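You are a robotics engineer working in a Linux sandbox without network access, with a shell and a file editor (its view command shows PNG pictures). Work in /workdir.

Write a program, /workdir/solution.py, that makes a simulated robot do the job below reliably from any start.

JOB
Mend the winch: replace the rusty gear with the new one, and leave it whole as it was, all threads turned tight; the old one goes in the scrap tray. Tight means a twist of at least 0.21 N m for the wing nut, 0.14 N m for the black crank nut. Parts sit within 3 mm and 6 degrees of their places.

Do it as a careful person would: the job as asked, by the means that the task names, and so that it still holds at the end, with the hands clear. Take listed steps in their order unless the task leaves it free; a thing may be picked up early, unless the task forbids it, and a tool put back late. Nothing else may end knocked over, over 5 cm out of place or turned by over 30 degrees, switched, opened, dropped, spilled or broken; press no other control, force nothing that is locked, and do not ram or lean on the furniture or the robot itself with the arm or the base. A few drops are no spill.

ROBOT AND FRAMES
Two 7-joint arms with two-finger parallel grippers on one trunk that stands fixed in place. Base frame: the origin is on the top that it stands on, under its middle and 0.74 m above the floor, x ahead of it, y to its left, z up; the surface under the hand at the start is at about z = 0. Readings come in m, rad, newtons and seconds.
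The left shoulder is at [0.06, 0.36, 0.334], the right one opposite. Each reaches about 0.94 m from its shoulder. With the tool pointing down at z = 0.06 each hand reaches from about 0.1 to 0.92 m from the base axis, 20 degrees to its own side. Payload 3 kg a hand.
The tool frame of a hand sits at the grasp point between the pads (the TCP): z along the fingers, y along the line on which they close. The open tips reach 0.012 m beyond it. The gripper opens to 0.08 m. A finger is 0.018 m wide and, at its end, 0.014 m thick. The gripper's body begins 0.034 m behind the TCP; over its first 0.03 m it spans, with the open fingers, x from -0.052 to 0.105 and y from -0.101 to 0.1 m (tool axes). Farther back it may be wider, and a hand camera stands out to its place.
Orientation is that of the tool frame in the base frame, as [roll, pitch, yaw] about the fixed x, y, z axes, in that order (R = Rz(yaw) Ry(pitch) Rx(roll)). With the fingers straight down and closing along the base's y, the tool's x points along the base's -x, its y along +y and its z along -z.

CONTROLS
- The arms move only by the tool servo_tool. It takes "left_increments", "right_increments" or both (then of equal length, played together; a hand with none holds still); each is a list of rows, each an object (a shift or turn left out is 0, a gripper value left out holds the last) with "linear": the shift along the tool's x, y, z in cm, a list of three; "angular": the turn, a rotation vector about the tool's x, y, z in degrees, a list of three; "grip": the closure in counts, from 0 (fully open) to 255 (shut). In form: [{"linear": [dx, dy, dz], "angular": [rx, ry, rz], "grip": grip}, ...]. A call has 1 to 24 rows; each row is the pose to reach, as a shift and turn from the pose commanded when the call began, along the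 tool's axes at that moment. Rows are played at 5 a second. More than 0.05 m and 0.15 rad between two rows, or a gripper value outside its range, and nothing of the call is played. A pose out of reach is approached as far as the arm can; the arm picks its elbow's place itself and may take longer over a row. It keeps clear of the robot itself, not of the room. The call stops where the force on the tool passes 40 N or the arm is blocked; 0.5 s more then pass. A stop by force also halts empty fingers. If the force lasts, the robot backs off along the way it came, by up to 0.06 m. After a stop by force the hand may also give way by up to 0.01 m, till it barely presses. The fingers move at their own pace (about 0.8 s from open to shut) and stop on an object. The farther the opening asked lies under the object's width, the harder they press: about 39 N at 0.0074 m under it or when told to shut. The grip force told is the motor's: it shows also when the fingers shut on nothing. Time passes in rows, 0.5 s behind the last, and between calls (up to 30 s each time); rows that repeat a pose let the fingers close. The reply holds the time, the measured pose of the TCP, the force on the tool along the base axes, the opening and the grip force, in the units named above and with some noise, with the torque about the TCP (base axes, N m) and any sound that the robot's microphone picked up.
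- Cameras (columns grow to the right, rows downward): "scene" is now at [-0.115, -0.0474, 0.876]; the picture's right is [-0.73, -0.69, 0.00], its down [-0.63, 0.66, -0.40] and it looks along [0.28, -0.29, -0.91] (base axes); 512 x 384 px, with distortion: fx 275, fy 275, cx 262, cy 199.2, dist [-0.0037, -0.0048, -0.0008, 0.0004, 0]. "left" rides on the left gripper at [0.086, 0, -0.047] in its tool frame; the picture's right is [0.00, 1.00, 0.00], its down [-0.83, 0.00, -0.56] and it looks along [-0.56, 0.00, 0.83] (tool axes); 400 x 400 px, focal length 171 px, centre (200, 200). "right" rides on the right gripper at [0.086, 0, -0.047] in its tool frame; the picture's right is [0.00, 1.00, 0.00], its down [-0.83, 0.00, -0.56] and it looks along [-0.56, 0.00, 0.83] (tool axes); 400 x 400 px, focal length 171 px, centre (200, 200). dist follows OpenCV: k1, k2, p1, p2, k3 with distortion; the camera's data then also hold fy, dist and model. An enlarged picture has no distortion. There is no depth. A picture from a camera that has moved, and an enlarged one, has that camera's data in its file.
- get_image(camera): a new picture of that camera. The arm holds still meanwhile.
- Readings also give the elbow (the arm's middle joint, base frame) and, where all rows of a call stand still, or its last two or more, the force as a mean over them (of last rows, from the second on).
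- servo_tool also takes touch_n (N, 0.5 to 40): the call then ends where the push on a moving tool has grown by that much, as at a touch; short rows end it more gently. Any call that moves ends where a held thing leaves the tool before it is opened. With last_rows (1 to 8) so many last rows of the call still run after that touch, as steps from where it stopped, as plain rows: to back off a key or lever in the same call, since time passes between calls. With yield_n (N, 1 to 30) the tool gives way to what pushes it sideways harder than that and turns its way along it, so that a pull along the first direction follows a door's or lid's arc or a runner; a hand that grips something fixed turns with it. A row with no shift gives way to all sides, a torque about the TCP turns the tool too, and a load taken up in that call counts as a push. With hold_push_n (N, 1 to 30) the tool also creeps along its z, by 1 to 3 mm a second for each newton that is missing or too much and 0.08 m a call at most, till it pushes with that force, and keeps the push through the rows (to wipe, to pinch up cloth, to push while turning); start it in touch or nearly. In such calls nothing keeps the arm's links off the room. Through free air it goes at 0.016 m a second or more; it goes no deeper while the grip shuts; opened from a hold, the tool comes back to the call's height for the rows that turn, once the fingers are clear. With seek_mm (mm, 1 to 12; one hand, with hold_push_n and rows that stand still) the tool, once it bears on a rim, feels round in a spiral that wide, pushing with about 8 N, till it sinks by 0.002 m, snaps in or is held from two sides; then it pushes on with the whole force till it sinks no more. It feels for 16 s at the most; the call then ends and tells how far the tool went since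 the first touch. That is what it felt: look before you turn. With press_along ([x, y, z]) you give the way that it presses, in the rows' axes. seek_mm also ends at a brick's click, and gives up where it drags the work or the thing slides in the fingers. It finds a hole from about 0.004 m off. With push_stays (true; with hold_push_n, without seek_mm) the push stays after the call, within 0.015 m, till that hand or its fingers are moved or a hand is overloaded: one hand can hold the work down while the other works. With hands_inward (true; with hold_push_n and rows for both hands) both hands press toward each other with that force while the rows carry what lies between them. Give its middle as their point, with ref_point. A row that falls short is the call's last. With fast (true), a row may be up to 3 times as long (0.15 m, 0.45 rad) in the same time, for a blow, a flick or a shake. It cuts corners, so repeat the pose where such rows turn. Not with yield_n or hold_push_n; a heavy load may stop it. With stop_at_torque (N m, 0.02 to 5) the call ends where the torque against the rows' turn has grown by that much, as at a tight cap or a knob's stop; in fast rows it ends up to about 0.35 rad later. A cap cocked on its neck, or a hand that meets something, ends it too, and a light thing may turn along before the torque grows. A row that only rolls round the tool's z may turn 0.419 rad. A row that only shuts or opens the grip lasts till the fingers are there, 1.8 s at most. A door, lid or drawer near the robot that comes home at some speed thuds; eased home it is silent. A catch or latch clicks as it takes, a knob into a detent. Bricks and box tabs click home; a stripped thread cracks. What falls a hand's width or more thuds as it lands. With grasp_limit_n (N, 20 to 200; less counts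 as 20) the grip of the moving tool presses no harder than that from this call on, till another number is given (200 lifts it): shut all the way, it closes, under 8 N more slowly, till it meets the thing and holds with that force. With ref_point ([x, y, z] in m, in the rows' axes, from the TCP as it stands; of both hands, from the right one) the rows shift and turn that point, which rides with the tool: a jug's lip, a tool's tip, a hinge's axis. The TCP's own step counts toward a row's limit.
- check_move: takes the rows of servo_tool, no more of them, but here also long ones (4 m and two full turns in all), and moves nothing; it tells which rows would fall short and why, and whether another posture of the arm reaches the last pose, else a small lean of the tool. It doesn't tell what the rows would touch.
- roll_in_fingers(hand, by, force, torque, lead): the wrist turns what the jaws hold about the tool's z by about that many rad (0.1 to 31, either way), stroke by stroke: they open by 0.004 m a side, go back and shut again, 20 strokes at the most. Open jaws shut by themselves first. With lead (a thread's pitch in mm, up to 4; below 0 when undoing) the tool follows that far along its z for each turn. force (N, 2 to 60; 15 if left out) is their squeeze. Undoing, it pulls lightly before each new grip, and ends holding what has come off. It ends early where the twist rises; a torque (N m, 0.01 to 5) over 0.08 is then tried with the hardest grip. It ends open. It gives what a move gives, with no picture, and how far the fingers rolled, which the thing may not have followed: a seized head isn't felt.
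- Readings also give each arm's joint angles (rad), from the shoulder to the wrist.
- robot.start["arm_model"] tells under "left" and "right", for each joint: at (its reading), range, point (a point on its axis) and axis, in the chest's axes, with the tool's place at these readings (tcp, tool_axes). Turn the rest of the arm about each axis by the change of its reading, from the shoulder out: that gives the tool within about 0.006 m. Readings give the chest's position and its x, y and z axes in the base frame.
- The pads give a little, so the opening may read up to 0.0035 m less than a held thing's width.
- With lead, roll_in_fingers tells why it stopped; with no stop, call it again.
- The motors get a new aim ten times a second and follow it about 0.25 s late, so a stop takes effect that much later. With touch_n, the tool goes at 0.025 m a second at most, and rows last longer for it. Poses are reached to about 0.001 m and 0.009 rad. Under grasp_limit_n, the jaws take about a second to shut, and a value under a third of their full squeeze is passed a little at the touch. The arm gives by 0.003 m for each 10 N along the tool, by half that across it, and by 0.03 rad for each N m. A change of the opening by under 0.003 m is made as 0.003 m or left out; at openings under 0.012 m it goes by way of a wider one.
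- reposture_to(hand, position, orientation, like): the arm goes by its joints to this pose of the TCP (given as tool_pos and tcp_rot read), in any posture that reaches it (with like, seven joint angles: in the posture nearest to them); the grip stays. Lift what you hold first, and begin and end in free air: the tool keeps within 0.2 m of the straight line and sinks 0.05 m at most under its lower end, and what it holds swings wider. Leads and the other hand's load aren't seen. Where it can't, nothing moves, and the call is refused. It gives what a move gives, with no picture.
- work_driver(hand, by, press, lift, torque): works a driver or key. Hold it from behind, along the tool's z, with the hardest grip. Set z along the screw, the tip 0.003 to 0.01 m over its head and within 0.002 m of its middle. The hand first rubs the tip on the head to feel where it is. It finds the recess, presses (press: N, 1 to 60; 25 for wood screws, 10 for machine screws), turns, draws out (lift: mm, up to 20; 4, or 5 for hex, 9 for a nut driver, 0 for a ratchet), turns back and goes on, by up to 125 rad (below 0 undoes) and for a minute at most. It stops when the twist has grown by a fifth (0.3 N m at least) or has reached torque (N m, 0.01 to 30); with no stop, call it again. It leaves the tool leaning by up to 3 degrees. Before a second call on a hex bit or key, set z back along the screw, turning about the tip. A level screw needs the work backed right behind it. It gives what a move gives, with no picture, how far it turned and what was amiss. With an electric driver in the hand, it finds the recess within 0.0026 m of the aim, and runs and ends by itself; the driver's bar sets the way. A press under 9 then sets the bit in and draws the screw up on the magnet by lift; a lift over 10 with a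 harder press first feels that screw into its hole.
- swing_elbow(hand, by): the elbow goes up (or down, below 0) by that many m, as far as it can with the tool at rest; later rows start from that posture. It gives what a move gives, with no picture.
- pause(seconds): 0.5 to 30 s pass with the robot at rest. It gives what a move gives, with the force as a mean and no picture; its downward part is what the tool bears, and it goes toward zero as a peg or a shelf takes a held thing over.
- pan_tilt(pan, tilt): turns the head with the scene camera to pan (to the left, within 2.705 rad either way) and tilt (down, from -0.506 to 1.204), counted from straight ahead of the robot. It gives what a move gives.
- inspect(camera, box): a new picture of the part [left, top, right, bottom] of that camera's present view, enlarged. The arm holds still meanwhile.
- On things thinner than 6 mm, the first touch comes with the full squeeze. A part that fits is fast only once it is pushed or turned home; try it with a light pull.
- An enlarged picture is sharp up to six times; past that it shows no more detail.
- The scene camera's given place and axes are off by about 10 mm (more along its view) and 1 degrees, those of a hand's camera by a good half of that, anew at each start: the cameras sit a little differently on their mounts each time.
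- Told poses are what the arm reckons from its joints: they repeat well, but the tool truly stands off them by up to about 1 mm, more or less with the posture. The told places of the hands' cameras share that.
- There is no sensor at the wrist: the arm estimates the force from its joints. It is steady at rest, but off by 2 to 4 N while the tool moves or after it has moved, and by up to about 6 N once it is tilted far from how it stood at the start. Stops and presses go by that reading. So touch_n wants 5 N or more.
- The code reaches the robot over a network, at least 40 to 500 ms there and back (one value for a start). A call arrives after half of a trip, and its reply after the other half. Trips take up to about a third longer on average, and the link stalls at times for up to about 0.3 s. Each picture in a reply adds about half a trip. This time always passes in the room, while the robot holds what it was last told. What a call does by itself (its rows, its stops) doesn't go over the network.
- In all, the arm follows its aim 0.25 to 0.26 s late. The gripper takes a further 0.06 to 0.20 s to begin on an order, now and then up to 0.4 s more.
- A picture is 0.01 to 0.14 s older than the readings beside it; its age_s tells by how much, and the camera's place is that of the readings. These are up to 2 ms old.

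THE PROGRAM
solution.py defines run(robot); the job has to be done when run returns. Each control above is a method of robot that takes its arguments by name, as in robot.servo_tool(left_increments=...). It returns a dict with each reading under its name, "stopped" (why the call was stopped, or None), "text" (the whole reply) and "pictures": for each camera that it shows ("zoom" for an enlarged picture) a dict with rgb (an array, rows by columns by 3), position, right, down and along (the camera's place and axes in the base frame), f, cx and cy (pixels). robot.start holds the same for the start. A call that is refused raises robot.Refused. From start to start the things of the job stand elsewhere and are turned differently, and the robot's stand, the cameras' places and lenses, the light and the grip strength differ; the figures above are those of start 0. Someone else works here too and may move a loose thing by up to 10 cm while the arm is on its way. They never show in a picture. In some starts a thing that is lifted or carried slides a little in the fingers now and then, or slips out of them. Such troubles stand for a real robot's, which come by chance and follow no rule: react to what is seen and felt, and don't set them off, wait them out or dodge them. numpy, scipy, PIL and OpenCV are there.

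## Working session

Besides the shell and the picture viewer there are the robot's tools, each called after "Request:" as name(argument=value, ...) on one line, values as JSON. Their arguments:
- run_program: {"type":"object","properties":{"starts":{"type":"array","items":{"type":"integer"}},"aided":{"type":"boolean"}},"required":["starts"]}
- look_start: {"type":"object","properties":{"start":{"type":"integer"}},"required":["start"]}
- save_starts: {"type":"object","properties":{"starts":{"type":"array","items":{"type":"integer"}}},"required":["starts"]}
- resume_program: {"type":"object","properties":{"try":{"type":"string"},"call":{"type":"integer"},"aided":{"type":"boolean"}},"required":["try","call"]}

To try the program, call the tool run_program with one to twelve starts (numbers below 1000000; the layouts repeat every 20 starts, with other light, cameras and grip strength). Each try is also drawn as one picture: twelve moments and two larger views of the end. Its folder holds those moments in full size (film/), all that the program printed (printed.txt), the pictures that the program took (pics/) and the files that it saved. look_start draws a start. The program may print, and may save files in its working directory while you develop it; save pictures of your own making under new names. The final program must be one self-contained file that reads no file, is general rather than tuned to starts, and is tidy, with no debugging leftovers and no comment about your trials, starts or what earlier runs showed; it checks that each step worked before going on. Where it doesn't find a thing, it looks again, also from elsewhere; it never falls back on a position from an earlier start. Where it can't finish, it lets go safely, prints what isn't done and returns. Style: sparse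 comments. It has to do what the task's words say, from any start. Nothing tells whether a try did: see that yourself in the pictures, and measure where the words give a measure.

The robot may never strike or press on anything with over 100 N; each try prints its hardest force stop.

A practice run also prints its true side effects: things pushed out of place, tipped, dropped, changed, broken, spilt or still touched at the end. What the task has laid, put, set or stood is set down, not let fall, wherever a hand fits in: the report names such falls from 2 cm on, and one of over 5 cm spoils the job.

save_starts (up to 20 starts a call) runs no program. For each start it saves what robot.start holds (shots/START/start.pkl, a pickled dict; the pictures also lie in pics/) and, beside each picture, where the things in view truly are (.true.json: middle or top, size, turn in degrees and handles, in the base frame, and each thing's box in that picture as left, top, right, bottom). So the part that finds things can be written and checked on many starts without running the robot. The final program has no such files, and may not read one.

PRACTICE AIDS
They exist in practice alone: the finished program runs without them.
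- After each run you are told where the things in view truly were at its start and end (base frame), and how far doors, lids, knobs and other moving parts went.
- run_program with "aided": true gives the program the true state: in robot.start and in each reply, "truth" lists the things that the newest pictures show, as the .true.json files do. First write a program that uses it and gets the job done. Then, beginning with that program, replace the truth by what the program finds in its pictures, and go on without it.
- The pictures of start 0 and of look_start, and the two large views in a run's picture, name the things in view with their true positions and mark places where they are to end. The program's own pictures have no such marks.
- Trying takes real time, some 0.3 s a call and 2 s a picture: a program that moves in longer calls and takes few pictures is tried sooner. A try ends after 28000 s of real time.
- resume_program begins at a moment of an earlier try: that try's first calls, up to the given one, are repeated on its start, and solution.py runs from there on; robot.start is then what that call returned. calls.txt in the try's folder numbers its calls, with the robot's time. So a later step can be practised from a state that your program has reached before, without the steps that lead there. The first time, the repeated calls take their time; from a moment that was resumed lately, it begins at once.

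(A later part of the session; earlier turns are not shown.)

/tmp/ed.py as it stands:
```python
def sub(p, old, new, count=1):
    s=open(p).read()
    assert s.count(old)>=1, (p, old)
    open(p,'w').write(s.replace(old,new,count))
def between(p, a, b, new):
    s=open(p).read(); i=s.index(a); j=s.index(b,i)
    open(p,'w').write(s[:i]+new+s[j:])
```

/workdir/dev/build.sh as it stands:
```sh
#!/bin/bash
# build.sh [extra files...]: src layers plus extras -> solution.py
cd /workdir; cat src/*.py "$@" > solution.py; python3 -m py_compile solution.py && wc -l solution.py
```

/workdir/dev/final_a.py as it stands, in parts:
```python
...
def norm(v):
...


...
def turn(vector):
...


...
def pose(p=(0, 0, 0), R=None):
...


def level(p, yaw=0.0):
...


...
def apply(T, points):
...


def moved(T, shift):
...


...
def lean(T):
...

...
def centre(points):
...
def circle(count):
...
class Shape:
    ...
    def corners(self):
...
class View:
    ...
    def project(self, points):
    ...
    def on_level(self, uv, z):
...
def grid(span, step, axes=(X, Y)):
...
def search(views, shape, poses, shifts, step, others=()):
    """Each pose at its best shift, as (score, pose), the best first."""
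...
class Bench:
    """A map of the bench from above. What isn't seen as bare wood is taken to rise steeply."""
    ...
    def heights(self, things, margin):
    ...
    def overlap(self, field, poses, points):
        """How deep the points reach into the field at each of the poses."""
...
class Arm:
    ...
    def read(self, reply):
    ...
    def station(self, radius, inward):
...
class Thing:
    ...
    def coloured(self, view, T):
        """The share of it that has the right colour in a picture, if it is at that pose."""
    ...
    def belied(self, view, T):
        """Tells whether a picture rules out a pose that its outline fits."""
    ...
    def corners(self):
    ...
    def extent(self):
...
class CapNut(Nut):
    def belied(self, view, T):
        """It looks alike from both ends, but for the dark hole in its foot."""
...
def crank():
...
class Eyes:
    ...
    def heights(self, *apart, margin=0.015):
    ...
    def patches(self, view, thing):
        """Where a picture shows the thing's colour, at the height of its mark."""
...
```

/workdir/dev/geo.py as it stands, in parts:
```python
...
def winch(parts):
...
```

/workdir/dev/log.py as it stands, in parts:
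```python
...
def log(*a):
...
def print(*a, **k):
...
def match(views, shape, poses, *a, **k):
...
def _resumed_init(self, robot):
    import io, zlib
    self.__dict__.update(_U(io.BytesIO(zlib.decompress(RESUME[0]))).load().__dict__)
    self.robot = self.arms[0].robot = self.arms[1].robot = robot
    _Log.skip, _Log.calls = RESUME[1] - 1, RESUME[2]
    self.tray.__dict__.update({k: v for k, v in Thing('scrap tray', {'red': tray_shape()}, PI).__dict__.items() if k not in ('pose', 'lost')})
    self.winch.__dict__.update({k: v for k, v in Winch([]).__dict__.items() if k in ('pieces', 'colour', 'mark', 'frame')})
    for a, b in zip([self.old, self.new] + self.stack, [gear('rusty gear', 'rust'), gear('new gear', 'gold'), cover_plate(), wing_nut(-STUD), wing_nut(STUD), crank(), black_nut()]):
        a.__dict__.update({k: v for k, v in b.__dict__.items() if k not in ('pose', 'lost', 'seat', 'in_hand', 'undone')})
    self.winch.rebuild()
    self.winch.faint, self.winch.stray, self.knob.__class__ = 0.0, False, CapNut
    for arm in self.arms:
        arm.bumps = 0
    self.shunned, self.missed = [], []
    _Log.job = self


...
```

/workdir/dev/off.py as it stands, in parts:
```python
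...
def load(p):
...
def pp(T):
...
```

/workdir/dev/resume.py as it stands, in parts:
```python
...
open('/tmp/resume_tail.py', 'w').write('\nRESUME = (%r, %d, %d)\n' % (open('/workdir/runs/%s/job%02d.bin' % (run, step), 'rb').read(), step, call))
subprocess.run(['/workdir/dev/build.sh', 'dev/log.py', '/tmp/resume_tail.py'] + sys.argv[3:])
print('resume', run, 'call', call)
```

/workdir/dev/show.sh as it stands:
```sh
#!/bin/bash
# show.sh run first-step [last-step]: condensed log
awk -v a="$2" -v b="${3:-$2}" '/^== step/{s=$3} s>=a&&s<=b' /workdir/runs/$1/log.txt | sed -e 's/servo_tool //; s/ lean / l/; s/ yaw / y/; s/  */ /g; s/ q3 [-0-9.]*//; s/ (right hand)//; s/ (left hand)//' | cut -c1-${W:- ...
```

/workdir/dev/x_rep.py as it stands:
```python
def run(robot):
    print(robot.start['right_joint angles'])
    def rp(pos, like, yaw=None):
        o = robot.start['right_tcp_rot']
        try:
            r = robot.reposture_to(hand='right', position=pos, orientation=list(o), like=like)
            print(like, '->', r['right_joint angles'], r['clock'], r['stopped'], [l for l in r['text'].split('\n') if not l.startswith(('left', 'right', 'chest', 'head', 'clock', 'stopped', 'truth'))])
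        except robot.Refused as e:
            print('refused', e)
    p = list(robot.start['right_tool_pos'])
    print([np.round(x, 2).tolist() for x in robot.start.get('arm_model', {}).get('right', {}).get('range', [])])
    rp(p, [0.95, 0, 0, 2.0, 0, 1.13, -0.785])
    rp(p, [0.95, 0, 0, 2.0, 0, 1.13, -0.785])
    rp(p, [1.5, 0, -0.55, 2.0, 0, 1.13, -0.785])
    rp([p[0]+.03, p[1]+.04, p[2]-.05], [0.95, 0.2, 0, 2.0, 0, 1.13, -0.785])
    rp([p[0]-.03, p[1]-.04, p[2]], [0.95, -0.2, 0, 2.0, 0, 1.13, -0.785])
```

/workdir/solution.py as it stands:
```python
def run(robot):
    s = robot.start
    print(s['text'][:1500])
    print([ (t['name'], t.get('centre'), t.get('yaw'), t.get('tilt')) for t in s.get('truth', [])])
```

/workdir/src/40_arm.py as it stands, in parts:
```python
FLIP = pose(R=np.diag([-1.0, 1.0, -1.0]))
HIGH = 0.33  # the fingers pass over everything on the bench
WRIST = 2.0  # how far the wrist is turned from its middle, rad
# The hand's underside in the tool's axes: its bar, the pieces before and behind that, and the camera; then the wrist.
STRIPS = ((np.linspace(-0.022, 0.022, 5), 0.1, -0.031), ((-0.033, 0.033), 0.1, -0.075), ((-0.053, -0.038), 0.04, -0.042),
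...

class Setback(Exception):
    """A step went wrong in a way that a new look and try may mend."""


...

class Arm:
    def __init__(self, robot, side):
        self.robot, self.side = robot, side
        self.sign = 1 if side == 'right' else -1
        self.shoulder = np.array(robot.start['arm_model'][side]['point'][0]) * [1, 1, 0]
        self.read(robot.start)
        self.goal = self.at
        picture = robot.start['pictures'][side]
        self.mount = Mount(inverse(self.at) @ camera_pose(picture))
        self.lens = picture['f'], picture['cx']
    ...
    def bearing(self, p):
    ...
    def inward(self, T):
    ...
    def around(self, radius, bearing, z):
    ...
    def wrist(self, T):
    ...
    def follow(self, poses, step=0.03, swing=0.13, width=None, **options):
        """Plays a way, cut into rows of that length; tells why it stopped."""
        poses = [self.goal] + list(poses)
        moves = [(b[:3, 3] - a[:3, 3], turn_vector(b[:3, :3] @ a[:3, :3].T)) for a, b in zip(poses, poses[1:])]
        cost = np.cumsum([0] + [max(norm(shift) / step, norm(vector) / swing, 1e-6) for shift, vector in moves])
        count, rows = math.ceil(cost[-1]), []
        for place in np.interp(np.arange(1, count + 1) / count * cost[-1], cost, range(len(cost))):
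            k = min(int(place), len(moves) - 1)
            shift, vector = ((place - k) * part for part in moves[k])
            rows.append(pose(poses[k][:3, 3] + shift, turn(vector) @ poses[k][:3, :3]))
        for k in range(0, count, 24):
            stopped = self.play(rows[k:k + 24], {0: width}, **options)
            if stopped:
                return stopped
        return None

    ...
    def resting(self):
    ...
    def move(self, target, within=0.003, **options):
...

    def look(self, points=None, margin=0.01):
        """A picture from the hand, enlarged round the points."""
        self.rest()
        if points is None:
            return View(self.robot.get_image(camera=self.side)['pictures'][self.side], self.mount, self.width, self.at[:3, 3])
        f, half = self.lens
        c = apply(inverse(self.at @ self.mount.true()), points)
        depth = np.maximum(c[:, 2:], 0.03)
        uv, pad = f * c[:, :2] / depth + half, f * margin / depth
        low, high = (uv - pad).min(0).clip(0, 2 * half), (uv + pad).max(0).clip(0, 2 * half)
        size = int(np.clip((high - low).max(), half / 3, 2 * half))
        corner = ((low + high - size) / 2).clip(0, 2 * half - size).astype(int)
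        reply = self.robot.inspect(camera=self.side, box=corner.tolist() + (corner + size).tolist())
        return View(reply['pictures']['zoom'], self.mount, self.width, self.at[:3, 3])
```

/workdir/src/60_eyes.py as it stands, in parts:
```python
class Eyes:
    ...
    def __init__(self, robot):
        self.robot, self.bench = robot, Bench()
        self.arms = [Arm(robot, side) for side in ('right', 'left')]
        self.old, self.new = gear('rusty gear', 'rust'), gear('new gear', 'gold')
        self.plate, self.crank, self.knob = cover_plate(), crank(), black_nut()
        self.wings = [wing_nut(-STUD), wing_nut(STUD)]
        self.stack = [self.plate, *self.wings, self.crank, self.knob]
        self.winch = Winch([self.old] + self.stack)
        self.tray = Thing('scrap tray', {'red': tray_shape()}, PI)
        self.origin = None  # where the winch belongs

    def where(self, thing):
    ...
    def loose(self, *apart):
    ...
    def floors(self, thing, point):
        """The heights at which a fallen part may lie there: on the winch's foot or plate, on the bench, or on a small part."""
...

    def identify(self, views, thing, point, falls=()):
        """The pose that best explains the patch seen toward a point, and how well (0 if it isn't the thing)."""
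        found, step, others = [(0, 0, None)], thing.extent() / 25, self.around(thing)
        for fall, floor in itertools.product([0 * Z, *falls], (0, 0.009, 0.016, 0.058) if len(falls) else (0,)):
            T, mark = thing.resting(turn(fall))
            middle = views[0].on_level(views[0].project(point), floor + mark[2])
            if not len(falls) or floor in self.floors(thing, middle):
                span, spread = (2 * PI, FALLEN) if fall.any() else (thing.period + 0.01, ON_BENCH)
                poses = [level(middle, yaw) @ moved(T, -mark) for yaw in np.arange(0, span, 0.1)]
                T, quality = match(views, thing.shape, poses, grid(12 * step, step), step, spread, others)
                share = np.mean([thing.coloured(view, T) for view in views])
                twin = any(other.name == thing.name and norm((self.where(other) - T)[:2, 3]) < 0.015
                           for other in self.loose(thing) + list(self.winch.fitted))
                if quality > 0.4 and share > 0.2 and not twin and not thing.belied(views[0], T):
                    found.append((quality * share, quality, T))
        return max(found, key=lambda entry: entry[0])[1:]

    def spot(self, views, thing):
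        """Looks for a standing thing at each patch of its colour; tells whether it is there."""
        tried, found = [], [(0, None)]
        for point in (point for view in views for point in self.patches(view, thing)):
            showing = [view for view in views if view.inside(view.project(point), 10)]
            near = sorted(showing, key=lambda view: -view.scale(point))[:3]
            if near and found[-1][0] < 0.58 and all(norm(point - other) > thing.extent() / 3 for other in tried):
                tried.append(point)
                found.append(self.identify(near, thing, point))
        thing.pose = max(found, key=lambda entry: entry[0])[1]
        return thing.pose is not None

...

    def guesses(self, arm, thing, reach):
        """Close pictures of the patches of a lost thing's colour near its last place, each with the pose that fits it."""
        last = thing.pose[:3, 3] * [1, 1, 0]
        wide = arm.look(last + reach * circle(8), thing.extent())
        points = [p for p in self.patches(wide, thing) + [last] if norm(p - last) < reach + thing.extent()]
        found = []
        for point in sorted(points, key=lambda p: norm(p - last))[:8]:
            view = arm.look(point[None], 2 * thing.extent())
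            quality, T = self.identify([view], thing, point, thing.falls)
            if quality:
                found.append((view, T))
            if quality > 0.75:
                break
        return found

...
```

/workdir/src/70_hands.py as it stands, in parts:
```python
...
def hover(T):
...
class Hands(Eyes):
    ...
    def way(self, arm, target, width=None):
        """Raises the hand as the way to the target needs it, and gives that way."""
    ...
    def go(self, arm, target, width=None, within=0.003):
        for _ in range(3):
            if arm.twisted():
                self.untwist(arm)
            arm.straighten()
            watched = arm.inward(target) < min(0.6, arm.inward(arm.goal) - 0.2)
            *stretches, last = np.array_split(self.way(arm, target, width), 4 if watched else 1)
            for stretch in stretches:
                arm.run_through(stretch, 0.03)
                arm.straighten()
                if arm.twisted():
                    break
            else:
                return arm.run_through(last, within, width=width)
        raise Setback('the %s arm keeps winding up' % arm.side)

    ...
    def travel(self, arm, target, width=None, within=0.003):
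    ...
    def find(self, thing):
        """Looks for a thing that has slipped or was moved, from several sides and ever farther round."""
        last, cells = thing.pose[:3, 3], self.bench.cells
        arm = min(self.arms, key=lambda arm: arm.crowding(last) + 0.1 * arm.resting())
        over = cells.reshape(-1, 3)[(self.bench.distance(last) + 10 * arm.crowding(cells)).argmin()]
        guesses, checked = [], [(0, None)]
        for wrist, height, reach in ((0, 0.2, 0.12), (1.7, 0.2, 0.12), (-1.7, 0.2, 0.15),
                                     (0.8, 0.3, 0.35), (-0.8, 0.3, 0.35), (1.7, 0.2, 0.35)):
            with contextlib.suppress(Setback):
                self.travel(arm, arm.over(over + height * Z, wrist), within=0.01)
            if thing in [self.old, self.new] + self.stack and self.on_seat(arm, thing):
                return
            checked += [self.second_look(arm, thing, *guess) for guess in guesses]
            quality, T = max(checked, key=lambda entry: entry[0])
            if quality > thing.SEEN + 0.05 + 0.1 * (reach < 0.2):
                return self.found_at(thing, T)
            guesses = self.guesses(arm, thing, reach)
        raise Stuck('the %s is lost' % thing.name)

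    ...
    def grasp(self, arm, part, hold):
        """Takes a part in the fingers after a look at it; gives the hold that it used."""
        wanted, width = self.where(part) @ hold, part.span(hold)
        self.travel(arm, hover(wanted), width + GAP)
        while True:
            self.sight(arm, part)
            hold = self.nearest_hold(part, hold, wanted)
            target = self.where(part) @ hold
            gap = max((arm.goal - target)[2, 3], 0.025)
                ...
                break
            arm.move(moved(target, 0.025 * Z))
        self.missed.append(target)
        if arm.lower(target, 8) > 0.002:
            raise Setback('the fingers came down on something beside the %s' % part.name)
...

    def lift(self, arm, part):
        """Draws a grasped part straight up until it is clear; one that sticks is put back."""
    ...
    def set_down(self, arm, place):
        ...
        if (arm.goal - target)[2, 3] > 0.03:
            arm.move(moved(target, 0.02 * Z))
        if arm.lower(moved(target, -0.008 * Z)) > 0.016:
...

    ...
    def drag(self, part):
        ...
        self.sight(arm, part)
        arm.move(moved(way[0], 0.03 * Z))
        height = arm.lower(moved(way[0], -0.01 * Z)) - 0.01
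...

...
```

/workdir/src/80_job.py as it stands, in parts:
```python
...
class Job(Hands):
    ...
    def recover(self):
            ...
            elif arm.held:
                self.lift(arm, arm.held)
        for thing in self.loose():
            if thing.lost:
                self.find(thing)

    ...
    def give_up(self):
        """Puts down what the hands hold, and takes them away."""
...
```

```bash
cd /workdir && cat > dev/seq.py <<'E'
import json,glob,os,re,sys
r='/workdir/runs/%s/'%sys.argv[1]
pics=sorted([f for f in glob.glob(r+'pics/*_zoom.json')], key=lambda f:int(os.path.basename(f).split('_')[0]))
calls=[l.split() for l in open(r+'calls.txt')]
ins=[c for c in calls if c[-1]=='inspect']
m={c[0]:(os.path.basename(p)[:-10],[round(x,3) for x in json.load(open(p))['position']]) for c,p in zip(ins,pics)}
out=''
for c in calls[int(sys.argv[2]):int(sys.argv[3]) if len(sys.argv)>3 else None]:
    out+= '%s:%s%s '%(c[0],c[1],'' if c[-1]=='servo_tool' else c[-1][:3])
    if c[0] in m: out+=str(m[c[0]])+'\n'
print(out)
E
python3 dev/seq.py 085_start328 -110; X=NOTHING W=170 dev/show.sh 086_start328 10 | head -40
```

```text
331:636.9che 332:637.1che 333:637.3che 334:637.4che 335:637.6che 336:637.7che 337:637.9che 338:638.0che 339:638.2che 340:638.4che 341:638.5che 342:638.7che 343:638.9che 344:639.0che 345:639.2che 346:639.4che 347:639.5che 348:639.7che 349:639.8che 350:640.0che 351:640.2che 352:640.3che 353:640.6che 354:640.8che 355:641.0che 356:653.2 357:654.0 358:656.9 359:657.1che 360:657.2che 361:657.4che 362:657.5che 363:657.8che 364:657.9che 365:658.1che 366:658.2che 367:659.3swi 368:660.1 369:661.0 370:661.2che 371:661.4che 372:661.5che 373:661.7che 374:662.0che 375:662.1che 376:662.3che 377:662.5che 378:663.4swi 379:664.2 380:665.1 381:665.3che 382:665.5che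 383:665.6che 384:665.8che 385:666.0che 386:666.2che 387:666.3che 388:666.5che 389:667.5swi 390:668.3 391:669.2 392:669.4che 393:669.5che 394:669.7che 395:669.9che 396:670.1che 397:670.3che 398:670.5che 399:670.6che 400:671.6swi 401:672.4 402:673.3 403:673.5che 404:673.6che 405:673.8che 406:673.9che 407:674.2che 408:674.4che 409:674.5che 410:674.7che 411:675.7swi 412:676.5 413:677.4 414:677.6che 415:677.7che 416:677.9che 417:678.0che 418:678.3che 419:678.5che 420:678.7che 421:678.8che 422:679.8swi 423:680.6 424:681.6 425:681.8che 426:682.0che 427:682.2che 428:682.4che 429:682.6che 430:682.8che 431:683.0che 432:683.1che 433:684.1swi 434:685.0 435:685.8 436:686.9 437:688.0 438:688.9swi 439:689.8 440:690.6 
== step 10 put_on new gear after call 310
 > choose new gear 
 #311 right=1 t631 [370.0 -605.1 135.1] y1.9 l0.2 f[-0. 2. -1.] tq -0.05 w 30.8 q7 -0.70 q2 -0.05 ey -0.40
 #312 right=2 t632 [369.7 -604.5 177.9] y1.9 l0.3 f[-1. 0. -1.] tq -0.11 w 30.8 q7 -0.68 q2 -0.18 ey -0.38
 #313 right=6 t634 [305.1 -612.2 329.6] y-0.6 l0.6 f[-2. 1. -1.] tq -0.19 w 30.8 q7 -0.71 q2 -0.63 ey -0.30
 #314 check_move left_=22 left hand would fall short: row 9, 10, 11, 12, 13 (row 9: the arm would meet the other arm; short by 0.093 m and 0.122 rad; another posture of t
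 #315 check_move left_=22 left hand would fall short: row 9, 10, 11, 12, 13, 14, 15, 16, 17, 18 (row 9: the arm would meet the other arm; short by 0.093 m and 0.122 rad; 
 #316 check_move left_=22 left hand would fall short: row 9, 10, 11, 12, 13, 14, 15, 16, 17, 18, 19 (row 9: the arm would meet the other arm; short by 0.096 m and 0.244 r
 #317 check_move left_=22 left hand would fall short: row 9, 10, 11, 12, 13, 14, 15, 16, 17, 18 (row 9: the arm would meet the other arm; short by 0.096 m and 0.244 rad; 
 plan None
 > park new gear 
 > choose new gear 
 #318 check_move left_=22 left hand would fall short: row 9, 10, 11, 12, 13, 14 (row 9: the arm would meet the other arm; short by 0.093 m and 0.122 rad; another posture 
 #319 check_move left_=22 left hand would fall short: row 9, 10, 11, 12, 13, 14 (row 9: the arm would meet the other arm; short by 0.093 m and 0.122 rad; another posture 
 #320 check_move left_=22 left hand would fall short: row 9, 10, 11, 12, 13, 14 (row 9: the arm would meet the other arm; short by 0.096 m and 0.244 rad; another posture 
 #321 check_move left_=22 left hand would fall short: row 9, 10, 11, 12, 13, 14 (row 9: the arm would meet the other arm; short by 0.096 m and 0.244 rad; another posture 
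 plan None
 > choose new gear 
 #322 check_move left_=22 left hand would fall short: row 9 (row 9: the arm would meet the other arm; short by 0.024 m and 0.035 rad; another posture of the arm reaches t
 #323 check_move left_=22 left hand would fall short: row 9 (row 9: the arm would meet the other arm; short by 0.024 m and 0.035 rad; another posture of the arm reaches t
 #324 check_move left_=22 left hand would fall short: row 9, 10 (row 9: the arm would meet the other arm; short by 0.047 m and 0.07 rad; another posture of the arm reache
 #325 check_move left_=22 left hand would fall short: row 9, 10 (row 9: the arm would meet the other arm; short by 0.047 m and 0.07 rad; another posture of the arm reache
 #326 check_move left_=22 left hand would fall short: row 9, 10, 11 (row 9: the arm would meet the other arm; short by 0.061 m and 0.175 rad; another posture of the arm r
 #327 check_move left_=22 left hand would fall short: row 9, 10, 11 (row 9: the arm would meet the other arm; short by 0.061 m and 0.175 rad; another posture of the arm r
 #328 check_move left_=22 left hand would fall short: row 9, 10, 11, 12, 13 (row 9: the arm would meet the other arm; short by 0.073 m and 0.209 rad; another posture of t
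 #329 check_move left_=22 left hand would fall short: row 9, 10, 11, 12, 13 (row 9: the arm would meet the other arm; short by 0.073 m and 0.209 rad; another posture of t
 #330 check_move left_=22 left hand would fall short: row 9, 10, 11, 12, 13, 14 (row 9: the arm would meet the other arm; short by 0.093 m and 0.122 rad; another posture 
 #331 check_move left_=22 left hand would fall short: row 9, 10, 11, 12, 13, 14 (row 9: the arm would meet the other arm; short by 0.093 m and 0.122 rad; another posture 
 #332 check_move right=22 right hand would fall short: row 4, 5, 6, 7, 8, 9, 10, 11, 12, 13, 14, 15, 16, 17, 18, 19, 20, 21, 22 (row 4: joint 2, 4 at its end (1 is at the
 #333 check_move right=22 right hand would fall short: row 4, 5, 6, 7, 8, 9, 10, 11, 12, 13, 14, 15, 16, 17, 18, 19, 20, 21, 22 (row 4: joint 2, 4 at its end (1 is at the
 #334 check_move right=22 right hand would fall short: row 9, 10, 11, 12, 13, 14, 15, 16, 17, 18, 19, 20, 21, 22 (row 9: the arm would meet the robot's body; short by 0.0
 #335 check_move right=22 right hand would fall short: row 9, 10, 11, 12, 13, 14, 15, 16, 17, 18, 19, 20, 21, 22 (row 9: the arm would meet the robot's body; short by 0.0
 #336 check_move left_=22 left hand would fall short: row 9, 10, 11, 12, 13, 14, 15, 16, 17, 18, 19, 20, 21, 22 (row 9: the arm would meet the other arm; short by 0.061 m
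 #337 check_move left_=22 left hand would fall short: row 9, 10, 11, 12, 13, 14, 15, 16, 17, 18, 19, 20, 21, 22 (row 9: the arm would meet the other arm; short by 0.061 m
 #338 check_move left_=22 left hand would fall short: row 9, 10, 11, 12, 13, 14, 15, 16, 17, 18, 19 (row 9: the arm would meet the other arm; short by 0.097 m and 0.14 ra
 #339 check_move left_=22 left hand would fall short: row 9, 10, 11, 12, 13, 14, 15 (row 9: the arm would meet the other arm; short by 0.097 m and 0.14 rad; another postu
 #340 check_move left_=22 left hand would fall short: row 9, 10, 11, 12, 13, 14 (row 9: the arm would meet the other arm; short by 0.096 m and 0.244 rad; another posture 
 #341 check_move left_=22 left hand would fall short: row 9, 10, 11, 12, 13, 14 (row 9: the arm would meet the other arm; short by 0.096 m and 0.244 rad; another posture 
 #342 check_move right=22 right hand would fall short: row 7, 8, 9, 10, 11, 12, 13, 14, 15, 16, 17, 18, 19, 20, 21, 22 (row 7: the arm would meet the robot's body; short 
 #343 check_move right=22 right hand would fall short: row 7, 8, 9, 10, 11, 12, 13, 14, 15, 16, 17, 18, 19, 20, 21, 22 (row 7: the arm would meet the robot's body; short 
```

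Request:
resume_program(try="085_start328", call=356, aided=true)

```text
start 328: the program ran to its end; ended at 653 s after 0 calls; force stops 0; side effects: none; picture: runs/088_start328/film.png
truly, at the start (base frame, m): winch frame middle [0.316, -0.208, 0.055], turned -95.0 degrees; new gear middle [0.185, -0.333, 0.044], turned 71.0 degrees; winch cover plate middle [0.316, -0.207, 0.06], turned -95.0 degrees; winch crank middle [0.349, -0.239, 0.106], turned -95.0 degrees; wing nut middle [0.322, -0.132, 0.067], turned -95.0 degrees; wing nut middle [0.309, -0.283, 0.067], turned -95.0 degrees; black crank nut middle [0.313, -0.236, 0.108], turned -95.0 degrees; rusty gear middle [0.314, -0.236, 0.056], turned -95.0 degrees; winch scrap top [0.367, -0.605, 0.004], turned -118.0 degrees; scrap tray middle [0.367, -0.605, 0.018], turned -118.0 degrees; oil can middle [0.58, 0.18, 0.093], turned -75.0 degrees; leaflet middle [0.528, -0.206, 0.133], turned -90.0 degrees; wire brush middle [0.57, -0.72, 0.02], turned -98.0 degrees
truly, at the end (base frame, m): winch frame middle [0.316, -0.207, 0.055], turned -95.0 degrees; new gear middle [0.185, -0.333, 0.044], turned 71.0 degrees; winch cover plate middle [0.43, 0.139, 0.006], turned -60.0 degrees; winch crank middle [0.2, -0.138, 0.024], turned -120.0 degrees; wing nut middle [0.21, 0.04, 0.01], turned -120.0 degrees; black crank nut middle [0.29, -0.041, 0.008], turned -149.0 degrees; rusty gear middle [0.37, -0.605, 0.048], turned 152.0 degrees; winch scrap top [0.367, -0.605, 0.004], turned -118.0 degrees; leaflet middle [0.528, -0.206, 0.133], turned -90.0 degrees; scrap tray middle [0.367, -0.605, 0.018], turned -118.0 degrees; wire brush middle [0.57, -0.72, 0.02], turned -98.0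 degrees
clock: 653.2
left_tool_pos: [0.2316, -0.1784, 0.135]
left_tcp_rot: [-3.138, 0.602, 0.894]
left_ft_force: [-0.4, 3.1, -2.8]
left_wrist_torque: [-0.33, 0.15, 0.19]
left_width: 0.0308
left_grasp_force: 0.0
left_joint angles: [2.857, -1.613, -1.726, 2.222, -1.478, 0.906, -0.389]
left_elbow: [0.3851, 0.3701, 0.3081]
right_tool_pos: [0.3054, -0.6119, 0.3296]
right_tcp_rot: [3.138, 0.002, 3.132]
right_ft_force: [-2.4, 0.2, -1.5]
right_wrist_torque: [-0.1, -0.22, -0.19]
right_width: 0.0308
right_grasp_force: 0.1
right_joint angles: [-0.63, -0.623, -0.157, 2.662, -0.099, 1.1, -0.705]
right_elbow: [-0.043, -0.3008, 0.638]
left joints allow a turn about the tool's z of: [3.142, -2.443]
chest position: [0.0, 0.0001, 0.3343]
chest axes: [[1.0, 0.0, 0.0], [0.0, 1.0, 0.0], [0.0, 0.0, 1.0]]
head pan, tilt: [-0.599, 1.025]
[('winch frame', [0.316, -0.207, 0.055], -95.0, 0), ('new gear', [0.185, -0.333, 0.044], 71.0, 0), ('winch cover plate', [0.43, 0.139, 0.006], -60.0, 0), ('winch crank', [0.2, -0.138, 0.024], -120.0, 0), ('wing nut', [0.33, 0.08, 0.01], -90.0, 0), ('wing nut', [0.21, 0.04, 0.01], -120.0, 0), ('black crank nut', [0.29, -0.041, 0.008], -149.0, 0), ('rusty gear', [0.37, -0.605, 0.048], 152.0, 0), ('winch scrap', None, -118.0, None), ('leaflet', [0.528, -0.206, 0.133], -90.0, 0), ('scrap tray', [0.367, -0.605, 0.018], -118.0, 0), ('wire brush', [0.57, -0.72, 0.02], -98.0, 0)]
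```

Request:
resume_program(try="085_start328", call=368)

```text
start 328: the program ran to its end; ended at 660 s after 0 calls; force stops 0; side effects: none; picture: runs/089_start328/film.png
truly, at the start (base frame, m): winch frame middle [0.316, -0.208, 0.055], turned -95.0 degrees; new gear middle [0.185, -0.333, 0.044], turned 71.0 degrees; winch cover plate middle [0.316, -0.207, 0.06], turned -95.0 degrees; winch crank middle [0.349, -0.239, 0.106], turned -95.0 degrees; wing nut middle [0.322, -0.132, 0.067], turned -95.0 degrees; wing nut middle [0.309, -0.283, 0.067], turned -95.0 degrees; black crank nut middle [0.313, -0.236, 0.108], turned -95.0 degrees; rusty gear middle [0.314, -0.236, 0.056], turned -95.0 degrees; winch scrap top [0.367, -0.605, 0.004], turned -118.0 degrees; scrap tray middle [0.367, -0.605, 0.018], turned -118.0 degrees; oil can middle [0.58, 0.18, 0.093], turned -75.0 degrees; leaflet middle [0.528, -0.206, 0.133], turned -90.0 degrees; wire brush middle [0.57, -0.72, 0.02], turned -98.0 degrees
truly, at the end (base frame, m): winch frame middle [0.316, -0.207, 0.055], turned -95.0 degrees; new gear middle [0.185, -0.333, 0.044], turned 71.0 degrees; winch cover plate middle [0.43, 0.139, 0.006], turned -60.0 degrees; winch crank middle [0.2, -0.138, 0.024], turned -120.0 degrees; wing nut middle [0.33, 0.08, 0.01], turned -90.0 degrees; wing nut middle [0.21, 0.04, 0.01], turned -120.0 degrees; black crank nut middle [0.29, -0.041, 0.008], turned -149.0 degrees; rusty gear middle [0.37, -0.605, 0.048], turned 152.0 degrees; winch scrap top [0.367, -0.605, 0.004], turned -118.0 degrees; oil can middle [0.58, 0.18, 0.093], turned -75.0 degrees; scrap tray middle [0.367, -0.605, 0.018], turned -118.0 degrees; leaflet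 middle [0.528, -0.206, 0.133], turned -90.0 degrees; wire brush middle [0.57, -0.72, 0.02], turned -98.0 degrees
clock: 660.1
left_tool_pos: [0.3174, 0.1075, 0.1353]
left_tcp_rot: [-3.14, 0.309, 1.47]
left_ft_force: [0.6, 1.0, 0.5]
left_wrist_torque: [-0.16, -0.11, -0.02]
left_width: 0.0308
left_grasp_force: 0.0
left_joint angles: [1.913, -1.182, -1.646, 2.819, -1.466, 0.873, -0.133]
left_elbow: [0.2361, 0.6101, 0.4481]
left hand out of reach, approached as far as the arm can: row 1 (row 1: the arm would meet the robot's body; short by 0.026 m and 0.087 rad)
right_tool_pos: [0.3054, -0.6118, 0.3295]
right_tcp_rot: [3.138, 0.002, 3.132]
right_ft_force: [-2.1, 0.8, -2.1]
right_wrist_torque: [-0.25, -0.18, -0.14]
right_width: 0.0308
right_grasp_force: 0.1
right_joint angles: [-0.63, -0.623, -0.157, 2.662, -0.099, 1.1, -0.705]
right_elbow: [-0.043, -0.3008, 0.638]
left joints allow a turn about the tool's z of: [3.491, -0.349]
chest position: [0.0, 0.0001, 0.3343]
chest axes: [[1.0, 0.0, 0.0], [0.0, 1.0, 0.0], [0.0, 0.0, 1.0]]
head pan, tilt: [-0.599, 1.025]
[]
```

```bash
cd /workdir && cat dev/x_rep.py | head -40; cat > /tmp/x_t.py <<'E'


def run(robot):
    robot.start.setdefault('arm_model', None)
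    class A(Arm):
        def __init__(self, robot, side):
            self.robot, self.side, self.sign = robot, side, 1 if side == 'right' else -1
            self.shoulder = np.array([0.06, -0.36 * self.sign, 0])
            self.read(robot.start); self.goal = self.at; self.held = None; self.bumps = 0
    arm = A(robot, 'left')
    def show(t): print(t, arm.at[:3, 3].round(3), round(math.degrees(lean(arm.at @ FLIP))), arm.joints.round(2))
    show('start')
    for T in (arm.station(0.4, 0.5), ):
        try:
            r = robot.reposture_to(hand='left', position=T[:3, 3].tolist(), orientation=Rotation.from_matrix(T[:3, :3]).as_euler('xyz').tolist(),
                                   like=[-0.5, -0.5, 0, 2.5, 0, 1.1, -0.7])
            arm.read(r); print(r['clock'], r['stopped']); show('reposture')
        except robot.Refused as e:
            print('refused', e)
E
dev/build.sh /tmp/x_t.py
```

```text
def run(robot):
    print(robot.start['right_joint angles'])
    def rp(pos, like, yaw=None):
        o = robot.start['right_tcp_rot']
        try:
            r = robot.reposture_to(hand='right', position=pos, orientation=list(o), like=like)
            print(like, '->', r['right_joint angles'], r['clock'], r['stopped'], [l for l in r['text'].split('\n') if not l.startswith(('left', 'right', 'chest', 'head', 'clock', 'stopped', 'truth'))])
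        except robot.Refused as e:
            print('refused', e)
    p = list(robot.start['right_tool_pos'])
    print([np.round(x, 2).tolist() for x in robot.start.get('arm_model', {}).get('right', {}).get('range', [])])
    rp(p, [0.95, 0, 0, 2.0, 0, 1.13, -0.785])
    rp(p, [0.95, 0, 0, 2.0, 0, 1.13, -0.785])
    rp(p, [1.5, 0, -0.55, 2.0, 0, 1.13, -0.785])
    rp([p[0]+.03, p[1]+.04, p[2]-.05], [0.95, 0.2, 0, 2.0, 0, 1.13, -0.785])
    rp([p[0]-.03, p[1]-.04, p[2]], [0.95, -0.2, 0, 2.0, 0, 1.13, -0.785])
2022 solution.py
```

Request:
resume_program(try="085_start328", call=368)

```text
start 328: the program ran to its end; ended at 665 s after 1 calls; force stops 0; side effects: none; picture: runs/090_start328/film.png
truly, at the start (base frame, m): winch frame middle [0.316, -0.208, 0.055], turned -95.0 degrees; new gear middle [0.185, -0.333, 0.044], turned 71.0 degrees; winch cover plate middle [0.316, -0.207, 0.06], turned -95.0 degrees; winch crank middle [0.349, -0.239, 0.106], turned -95.0 degrees; wing nut middle [0.322, -0.132, 0.067], turned -95.0 degrees; wing nut middle [0.309, -0.283, 0.067], turned -95.0 degrees; black crank nut middle [0.313, -0.236, 0.108], turned -95.0 degrees; rusty gear middle [0.314, -0.236, 0.056], turned -95.0 degrees; winch scrap top [0.367, -0.605, 0.004], turned -118.0 degrees; scrap tray middle [0.367, -0.605, 0.018], turned -118.0 degrees; oil can middle [0.58, 0.18, 0.093], turned -75.0 degrees; leaflet middle [0.528, -0.206, 0.133], turned -90.0 degrees; wire brush middle [0.57, -0.72, 0.02], turned -98.0 degrees
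truly, at the end (base frame, m): winch frame middle [0.316, -0.207, 0.055], turned -95.0 degrees; new gear middle [0.185, -0.333, 0.044], turned 71.0 degrees; winch cover plate middle [0.43, 0.139, 0.006], turned -60.0 degrees; winch crank middle [0.2, -0.138, 0.024], turned -120.0 degrees; wing nut middle [0.33, 0.08, 0.01], turned -90.0 degrees; wing nut middle [0.21, 0.04, 0.01], turned -120.0 degrees; black crank nut middle [0.29, -0.041, 0.008], turned -149.0 degrees; rusty gear middle [0.37, -0.605, 0.048], turned 152.0 degrees; winch scrap top [0.367, -0.605, 0.004], turned -118.0 degrees; scrap tray middle [0.367, -0.605, 0.018], turned -118.0 degrees; oil can middle [0.58, 0.18, 0.093], turned -75.0 degrees; wire brush middle [0.57, -0.72, 0.02], turned -98.0 degrees
start [0.317 0.108 0.135] 18 [ 1.91 -1.18 -1.65  2.82 -1.47  0.87 -0.13]
664.4 None
reposture [0.412 0.168 0.33 ] 0 [ 0.   -0.5   0.46  2.53  0.25  1.08 -0.99]
```

```bash
cd /workdir && cp -r src /tmp/src_a && python3 - <<'E'
exec(open('/tmp/ed.py').read())
A='src/40_arm.py'
between(A,"# The hand's underside in","\n\nclass Setback", '''# The hand's hull in the tool's axes: its bar, the pieces before and behind that, and the camera; then the wrist.
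STRIPS = ((np.linspace(-0.022, 0.022, 5), 0.1, -0.031), ((-0.033, 0.033), 0.1, -0.075), ((-0.03, 0.03), 0.09, -0.098),
          ((-0.053, -0.038), 0.04, -0.042), ((0.05,), 0.025, -0.065), ((0.07, 0.088, 0.106), 0.025, -0.048))
BODY = np.array([[x, y, z] for xs, half, z in STRIPS for x in xs for y in np.linspace(-half, half, round(half / 0.00625) + 1)]
                + [p for z in np.arange(0.065, 0.29, 0.022) for p in np.clip(z / 2, 0.055, 0.075) * circle(16) - z * Z])
''')
sub(A,'''        self.bumps = 0

''','''        self.bumps, self.hampered = 0, False

''')
sub(A,'''        cost = np.cumsum([0] + [max(norm(shift) / step, norm(vector) / swing, 1e-6) for shift, vector in moves])
''','''        cost = np.cumsum([0] + [max(norm(shift) / step, norm(vector) / swing, caution(shift, T[2, 3]), 1e-6)
                                for (shift, vector), T in zip(moves, poses[1:])])
''')
sub(A,'''class Arm:
''','''def caution(shift, z):
    """The least number of rows for a shift that ends at that height: among the things the hand goes slowly."""
    return max(norm(shift[:2]) / 0.015 * (z < 0.13), -shift[2] / 0.008 * (z < 0.22))


class Arm:
''')
sub(A,'''            self.goal = self.at
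            raise Setback('the %s arm fell short' % self.side)
''','''            self.goal, self.hampered = self.at, True
            raise Setback('the %s arm fell short' % self.side)
''')
sub(A,'''    def look(self, points''','''    def unfold(self):
        """Goes by the joints to an easy posture high up, if the elbow has swung so far aside that it hampers the arm."""
        hampered, self.hampered = self.hampered, False
        if hampered and abs(math.sin(self.joints[1]) * math.sin(self.joints[2])) > 0.4:
            self.follow([moved(self.goal, (HIGH - self.goal[2, 3]) * Z)])
            T = self.station(0.4, np.clip(self.inward(self.at), 0, 0.9))
            angles = Rotation.from_matrix(T[:3, :3]).as_euler('xyz').tolist()
            easy = [self.bearing(T[:3, 3]), -0.5, 0, 2.5, 0, 1.1, self.sign * PI / 4]
            self.read(self.robot.reposture_to(hand=self.side, position=T[:3, 3].tolist(), orientation=angles, like=easy))
            self.goal = self.at

    def look(self, points''')
H='src/70_hands.py'
sub(H,'''            watched = arm.inward(target) < min(0.6, arm.inward(arm.goal) - 0.2)
            *stretches, last = np.array_split(self.way(arm, target, width), 4 if watched else 1)
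''','''            outward = arm.inward(target) < min(0.6, arm.inward(arm.goal) - 0.2)
            aslant = lean(target @ FLIP) > 0.2 and norm((target - arm.goal)[:3, 3]) > 0.3
            *stretches, last = np.array_split(self.way(arm, target, width), 4 if outward or aslant else 1)
''')
sub(H,'''        raise Setback('the %s arm keeps winding up' % arm.side)''','''        arm.hampered = True
        raise Setback('the %s arm keeps winding up' % arm.side)''')
sub(H,'''        self.travel(arm, hover(wanted), width + GAP)
''','''        self.missed.append(wanted)
        self.travel(arm, hover(wanted), width + GAP)
''')
sub(H,'''            arm.move(moved(target, 0.025 * Z))
        self.missed.append(target)
''','''            arm.move(moved(target, 0.025 * Z), touch_n=12)
        self.missed[-1] = target
''')
sub(H,"arm.move(moved(target, 0.02 * Z))","arm.move(moved(target, 0.02 * Z), touch_n=12)")
sub(H,"arm.move(moved(way[0], 0.03 * Z))","arm.move(moved(way[0], 0.03 * Z), touch_n=12)")
sub(H,"guesses = self.guesses(arm, thing, reach)","guesses = self.guesses(arm, thing, reach, thorough=wrist != 0)")
E_='src/60_eyes.py'
between(E_,"    def identify(","    def spot(",'''    def any_way_up(self, view, part, point):
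        """The pose of a part that may be propped anyhow: a rough search over all its turns, then ever finer ones."""
        others, uv = self.around(part), view.project(point)
        lying = [part.resting(R) for R in Rotation.from_quat(self.chance.normal(size=(3000, 4))).as_matrix()]
        poses = [moved(T, view.on_level(uv, mark[2]) - mark) for T, mark in lying]
        for spread, step in zip((0.12, 0.07, 0.04), part.extent() / np.array([12, 18, 25])):
            ranked = search([view], part.shape, poses, grid(5 * step, step), step, others)[:60]
            best = [T for _, T in sorted(ranked, key=lambda entry: -entry[0] * (0.3 + part.coloured(view, entry[1])))[:12]]
            poses = [pose(middle, turn(tilt)) @ moved(T, -middle) for T in best
                     for middle in [centre(apply(T, part.shape.corners()))] for tilt in self.chance.normal(0, spread, (25, 3))]
        return match([view], part.shape, poses, grid(2 * step, step), step, PROPPED, others)

    def merit(self, views, thing, T, quality):
        """How well a fitted pose explains the pictures, colours included; 0 if it can't be the thing."""
        share = np.mean([thing.coloured(view, T) for view in views])
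        twin = any(other.name == thing.name and norm((self.where(other) - T)[:2, 3]) < 0.015
                   for other in self.loose(thing) + list(self.winch.fitted))
        return quality * share * (quality > 0.4 and share > 0.2 and not twin and not thing.belied(views[0], T))

    def identify(self, views, thing, point, falls=(), thorough=False):
        """How well the patch seen toward a point fits the thing (0 if it isn't that), and in which pose."""
        found, step, others = [], thing.extent() / 25, self.around(thing)
        for fall, floor in itertools.product([0 * Z, *falls], (0, 0.009, 0.016, 0.058) if len(falls) else (0,)):
            T, mark = thing.resting(turn(fall))
            middle = views[0].on_level(views[0].project(point), floor + mark[2])
            if not len(falls) or floor in self.floors(thing, middle):
                span, spread = (2 * PI, FALLEN) if fall.any() else (thing.period + 0.01, ON_BENCH)
                poses = [level(middle, yaw) @ moved(T, -mark) for yaw in np.arange(0, span, 0.1)]
                found.append(match(views, thing.shape, poses, grid(12 * step, step), step, spread, others))
        if thorough and len(falls) and all(quality < 0.7 for _, quality in found):
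            found.append(self.any_way_up(views[0], thing, point))
        rated = [(0, 0, None)] + [(self.merit(views, thing, T, quality), quality, T) for T, quality in found]
        return max(rated, key=lambda entry: entry[0])[1:]

''')
sub(E_,"def guesses(self, arm, thing, reach):","def guesses(self, arm, thing, reach, thorough):")
sub(E_,'''        for point in sorted(points, key=lambda p: norm(p - last))[:8]:
''','''        for k, point in enumerate(sorted(points, key=lambda p: norm(p - last))[:8]):
''')
sub(E_,"self.identify([view], thing, point, thing.falls)","self.identify([view], thing, point, thing.falls, thorough and k < 4)")
sub(E_,"        self.robot, self.bench = robot, Bench()\n","        self.robot, self.bench, self.chance = robot, Bench(), np.random.default_rng(0)\n")
J='src/80_job.py'
sub(J,'''                self.lift(arm, arm.held)
        for thing in self.loose():''','''                self.lift(arm, arm.held)
            arm.unfold()
        for thing in self.loose():''')
sub('dev/log.py',"        arm.bumps = 0\n","        arm.bumps, arm.hampered = 0, False\n    self.chance = np.random.default_rng(0)\n")
E
grep -n "q7" runs/086_start328/log.txt | grep -E "#(3|4|5|6|7|8|9|10|11|12|13|14|15|16|17|18|19|20|21|22|23|24|25|26) " | cut -c1-150 | head -14; python3 - <<'E'
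exec(open('/workdir/dev/off.py').read())
print(len(BODY))
j=Job(Fake)
for a in j.arms: print(a.side, a.joints, a.bearing(a.at[:3,3]), a.wrist(a.at))
E
```

```text
13:  #5 servo_tool left_=5 t8 [332.4 179.4 329.6] yaw -54.5 lean 0.4 f[2. 1. 0.] tq 0.23 w 80.0 q3 0.03 q7 -0.39 q2 -0.71 ey 0.43
14:  #6 servo_tool left_=6 t10 [361.4 253.5 330.1] yaw -17.2 lean 0.3 f[-1.  1.  0.] tq 0.21 w 80.0 q3 0.03 q7 0.01 q2 -0.74 ey 0.40
15:  #7 servo_tool left_=6 t12 [378.4 333.4 330.0] yaw 20.8 lean 0.3 f[-0.  2. -0.] tq 0.13 w 80.0 q3 0.03 q7 0.42 q2 -0.73 ey 0.36
16:  #8 servo_tool left_=5 t14 [396.1 411.0 329.5] yaw 57.7 lean 0.3 f[1. 1. 0.] tq 0.04 w 80.0 q3 0.04 q7 0.83 q2 -0.66 ey 0.33
18:  #11 servo_tool left_=18 t20 [405.7 412.3 329.5] yaw -74.8 lean 0.1 f[-1.  1. -0.] tq 0.17 w 80.0 q3 -0.43 q7 -1.21 q2 -0.68 ey 0.44
19:  #12 swing_elbow hand=left by=0.2 t21 [405.7 412.2 329.6] yaw -74.6 lean 0.1 f[ 1.  2. -0.] tq 0.10 w 80.0 q3 -0.33 q7 -1.26 q2 -0.66 ey 0.41
21:  #15 swing_elbow hand=left by=0.2 t23 [405.8 412.1 329.7] yaw -74.6 lean 0.1 f[0. 0. 0.] tq 0.00 w 80.0 q3 -0.17 q7 -1.35 q2 -0.63 ey 0.38
22:  #16 servo_tool left_=6 t25 [405.9 412.1 329.5] yaw -36.4 lean 0.1 f[ 2.  0. -1.] tq 0.10 w 80.0 q3 -0.05 q7 -0.76 q2 -0.62 ey 0.35
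23:  #17 servo_tool right=11 t28 [310.9 -101.7 330.7] yaw 90.0 lean 0.0 f[-2. -1. -1.] tq -0.05 w 80.0 q3 0.44 q7 -1.02 q2 -0.65 ey -0.37
24:  #18 swing_elbow hand=right by=0.2 t29 [310.8 -101.8 330.6] yaw 89.9 lean 0.2 f[-2.  0. -1.] tq -0.04 w 80.0 q3 0.36 q7 -0.97 q2 -0.63 ey -0.38
26:  #21 swing_elbow hand=right by=0.2 t32 [310.9 -101.7 330.6] yaw 89.9 lean 0.2 f[-2.  1. -1.] tq -0.06 w 80.0 q3 0.21 q7 -0.88 q2 -0.60 ey -0.41
27:  #22 servo_tool right=5 t33 [331.7 -179.2 329.9] yaw 54.2 lean 0.3 f[-2.  3. -0.] tq 0.06 w 80.0 q3 0.19 q7 -0.49 q2 -0.73 ey -0.40
28:  #23 servo_tool right=6 t35 [361.3 -253.5 330.0] yaw 16.9 lean 0.1 f[-2.  2.  1.] tq -0.13 w 80.0 q3 0.19 q7 -0.08 q2 -0.75 ey -0.36
29:  #24 servo_tool right=6 t37 [378.8 -333.3 330.0] yaw -21.1 lean 0.2 f[0. 3. 0.] tq -0.15 w 80.0 q3 0.18 q7 0.33 q2 -0.74 ey -0.33
359
right [-0.309 -0.443 -0.007  2.405  0.     1.182 -0.314] -0.31631540926410795 -0.46949010054354723
left [ 0.644  0.04   0.079  1.969 -0.003  1.133  0.724] -0.7203922386697904 1.5063833519838603
```

```bash
cd /workdir && python3 - <<'E'
exec(open('/tmp/ed.py').read())
sub('src/40_arm.py',"easy = [self.bearing(T[:3, 3]), -0.5, 0, 2.5, 0, 1.1, self.sign * PI / 4]","easy = [self.inward(T), -0.5, 0, 2.5, 0, 1.1, -PI / 4]")
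E
cat > /tmp/t3.py <<'E'
exec(open('/workdir/dev/off.py').read())
job=Job(Fake); job.winch.pose=level([.310,.146,0],math.radians(-73))
job.winch.give_up(job.knob); job.knob.pose=level([.40,.33,0]); job.winch.give_up(job.crank); job.crank.lost=True
c=job.crank
for name in (165,185,205):
    v=load('/workdir/runs/085_start337/pics/%d_zoom'%name)
    pts=job.patches(v,c); p=min(pts,key=lambda p:norm(p-[.41,.07,.03]))
    t=time.time(); q,T=job.identify([v],c,p,c.falls,True)
    print(name,'%.2f'%q,q and pp(T),'%.1fs'%(time.time()-t),flush=True)
# the 338 contact against the new hull
T=pose([0.3506,0.0431,0.0886],Rotation.from_euler('xyz',[3.108,-1.026,-0.946]).as_matrix())
job.bench.bare[:]=True; job.winch.pose=level([0.24,0.105,0],math.radians(48))
for p in [job.old]+job.stack:
    if p in job.winch.fitted: job.winch.give_up(p)
    p.pose=None
print('overlap', job.bench.overlap(job.heights(),T[None],BODY))
E
python3 /tmp/t3.py; cat /tmp/x_late.py; sed -n 1,3p runs/085_start337/calls.txt; python3 dev/seq.py 085_start337 100 135
```

```text
165 0.59 [350.6 68.3 70.9] yaw -92.4 lean 57.0 13.8s
185 0.66 [349.7 68.2 73.1] yaw -93.6 lean 61.6 13.2s
205 0.49 [336.9 69.6 48.9] yaw -34.1 lean 173.0 13.0s
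overlap [0.01]

_ri = _resumed_init


def _resumed_init(self, robot):
    _ri(self, robot)
    for arm in self.arms:
        arm.rest()
        arm.goal = arm.at
    LATE(self)
1 1.2 s swing_elbow
2 2.2 s servo_tool
3 3.4 s swing_elbow
101:213.8 102:214.8 103:215.7 104:219.8 105:222.5 106:223.5 107:224.6 108:226.1 109:226.4che 110:229.4 111:230.6pau 112:230.8ins ('140', [0.373, 0.246, 0.091])
113:231.9 114:234.8 115:235.9 116:236.8 117:237.9pau 118:238.1ins ('146', [0.373, 0.246, 0.093])
119:239.7 120:241.7 121:242.9pau 122:243.1ins ('151', [0.344, 0.037, 0.183])
123:245.7 124:248.3 125:249.9 126:252.4 127:254.1 128:255.2 129:256.2 130:257.1 131:258.2 132:259.4pau 133:259.6ins ('163', [0.352, -0.039, 0.247])
134:260.8pau 135:261.0ins ('165', [0.352, -0.039, 0.247])
```

```bash
cd /workdir && dev/build.sh dev/log.py
```

```text
2255 solution.py
```

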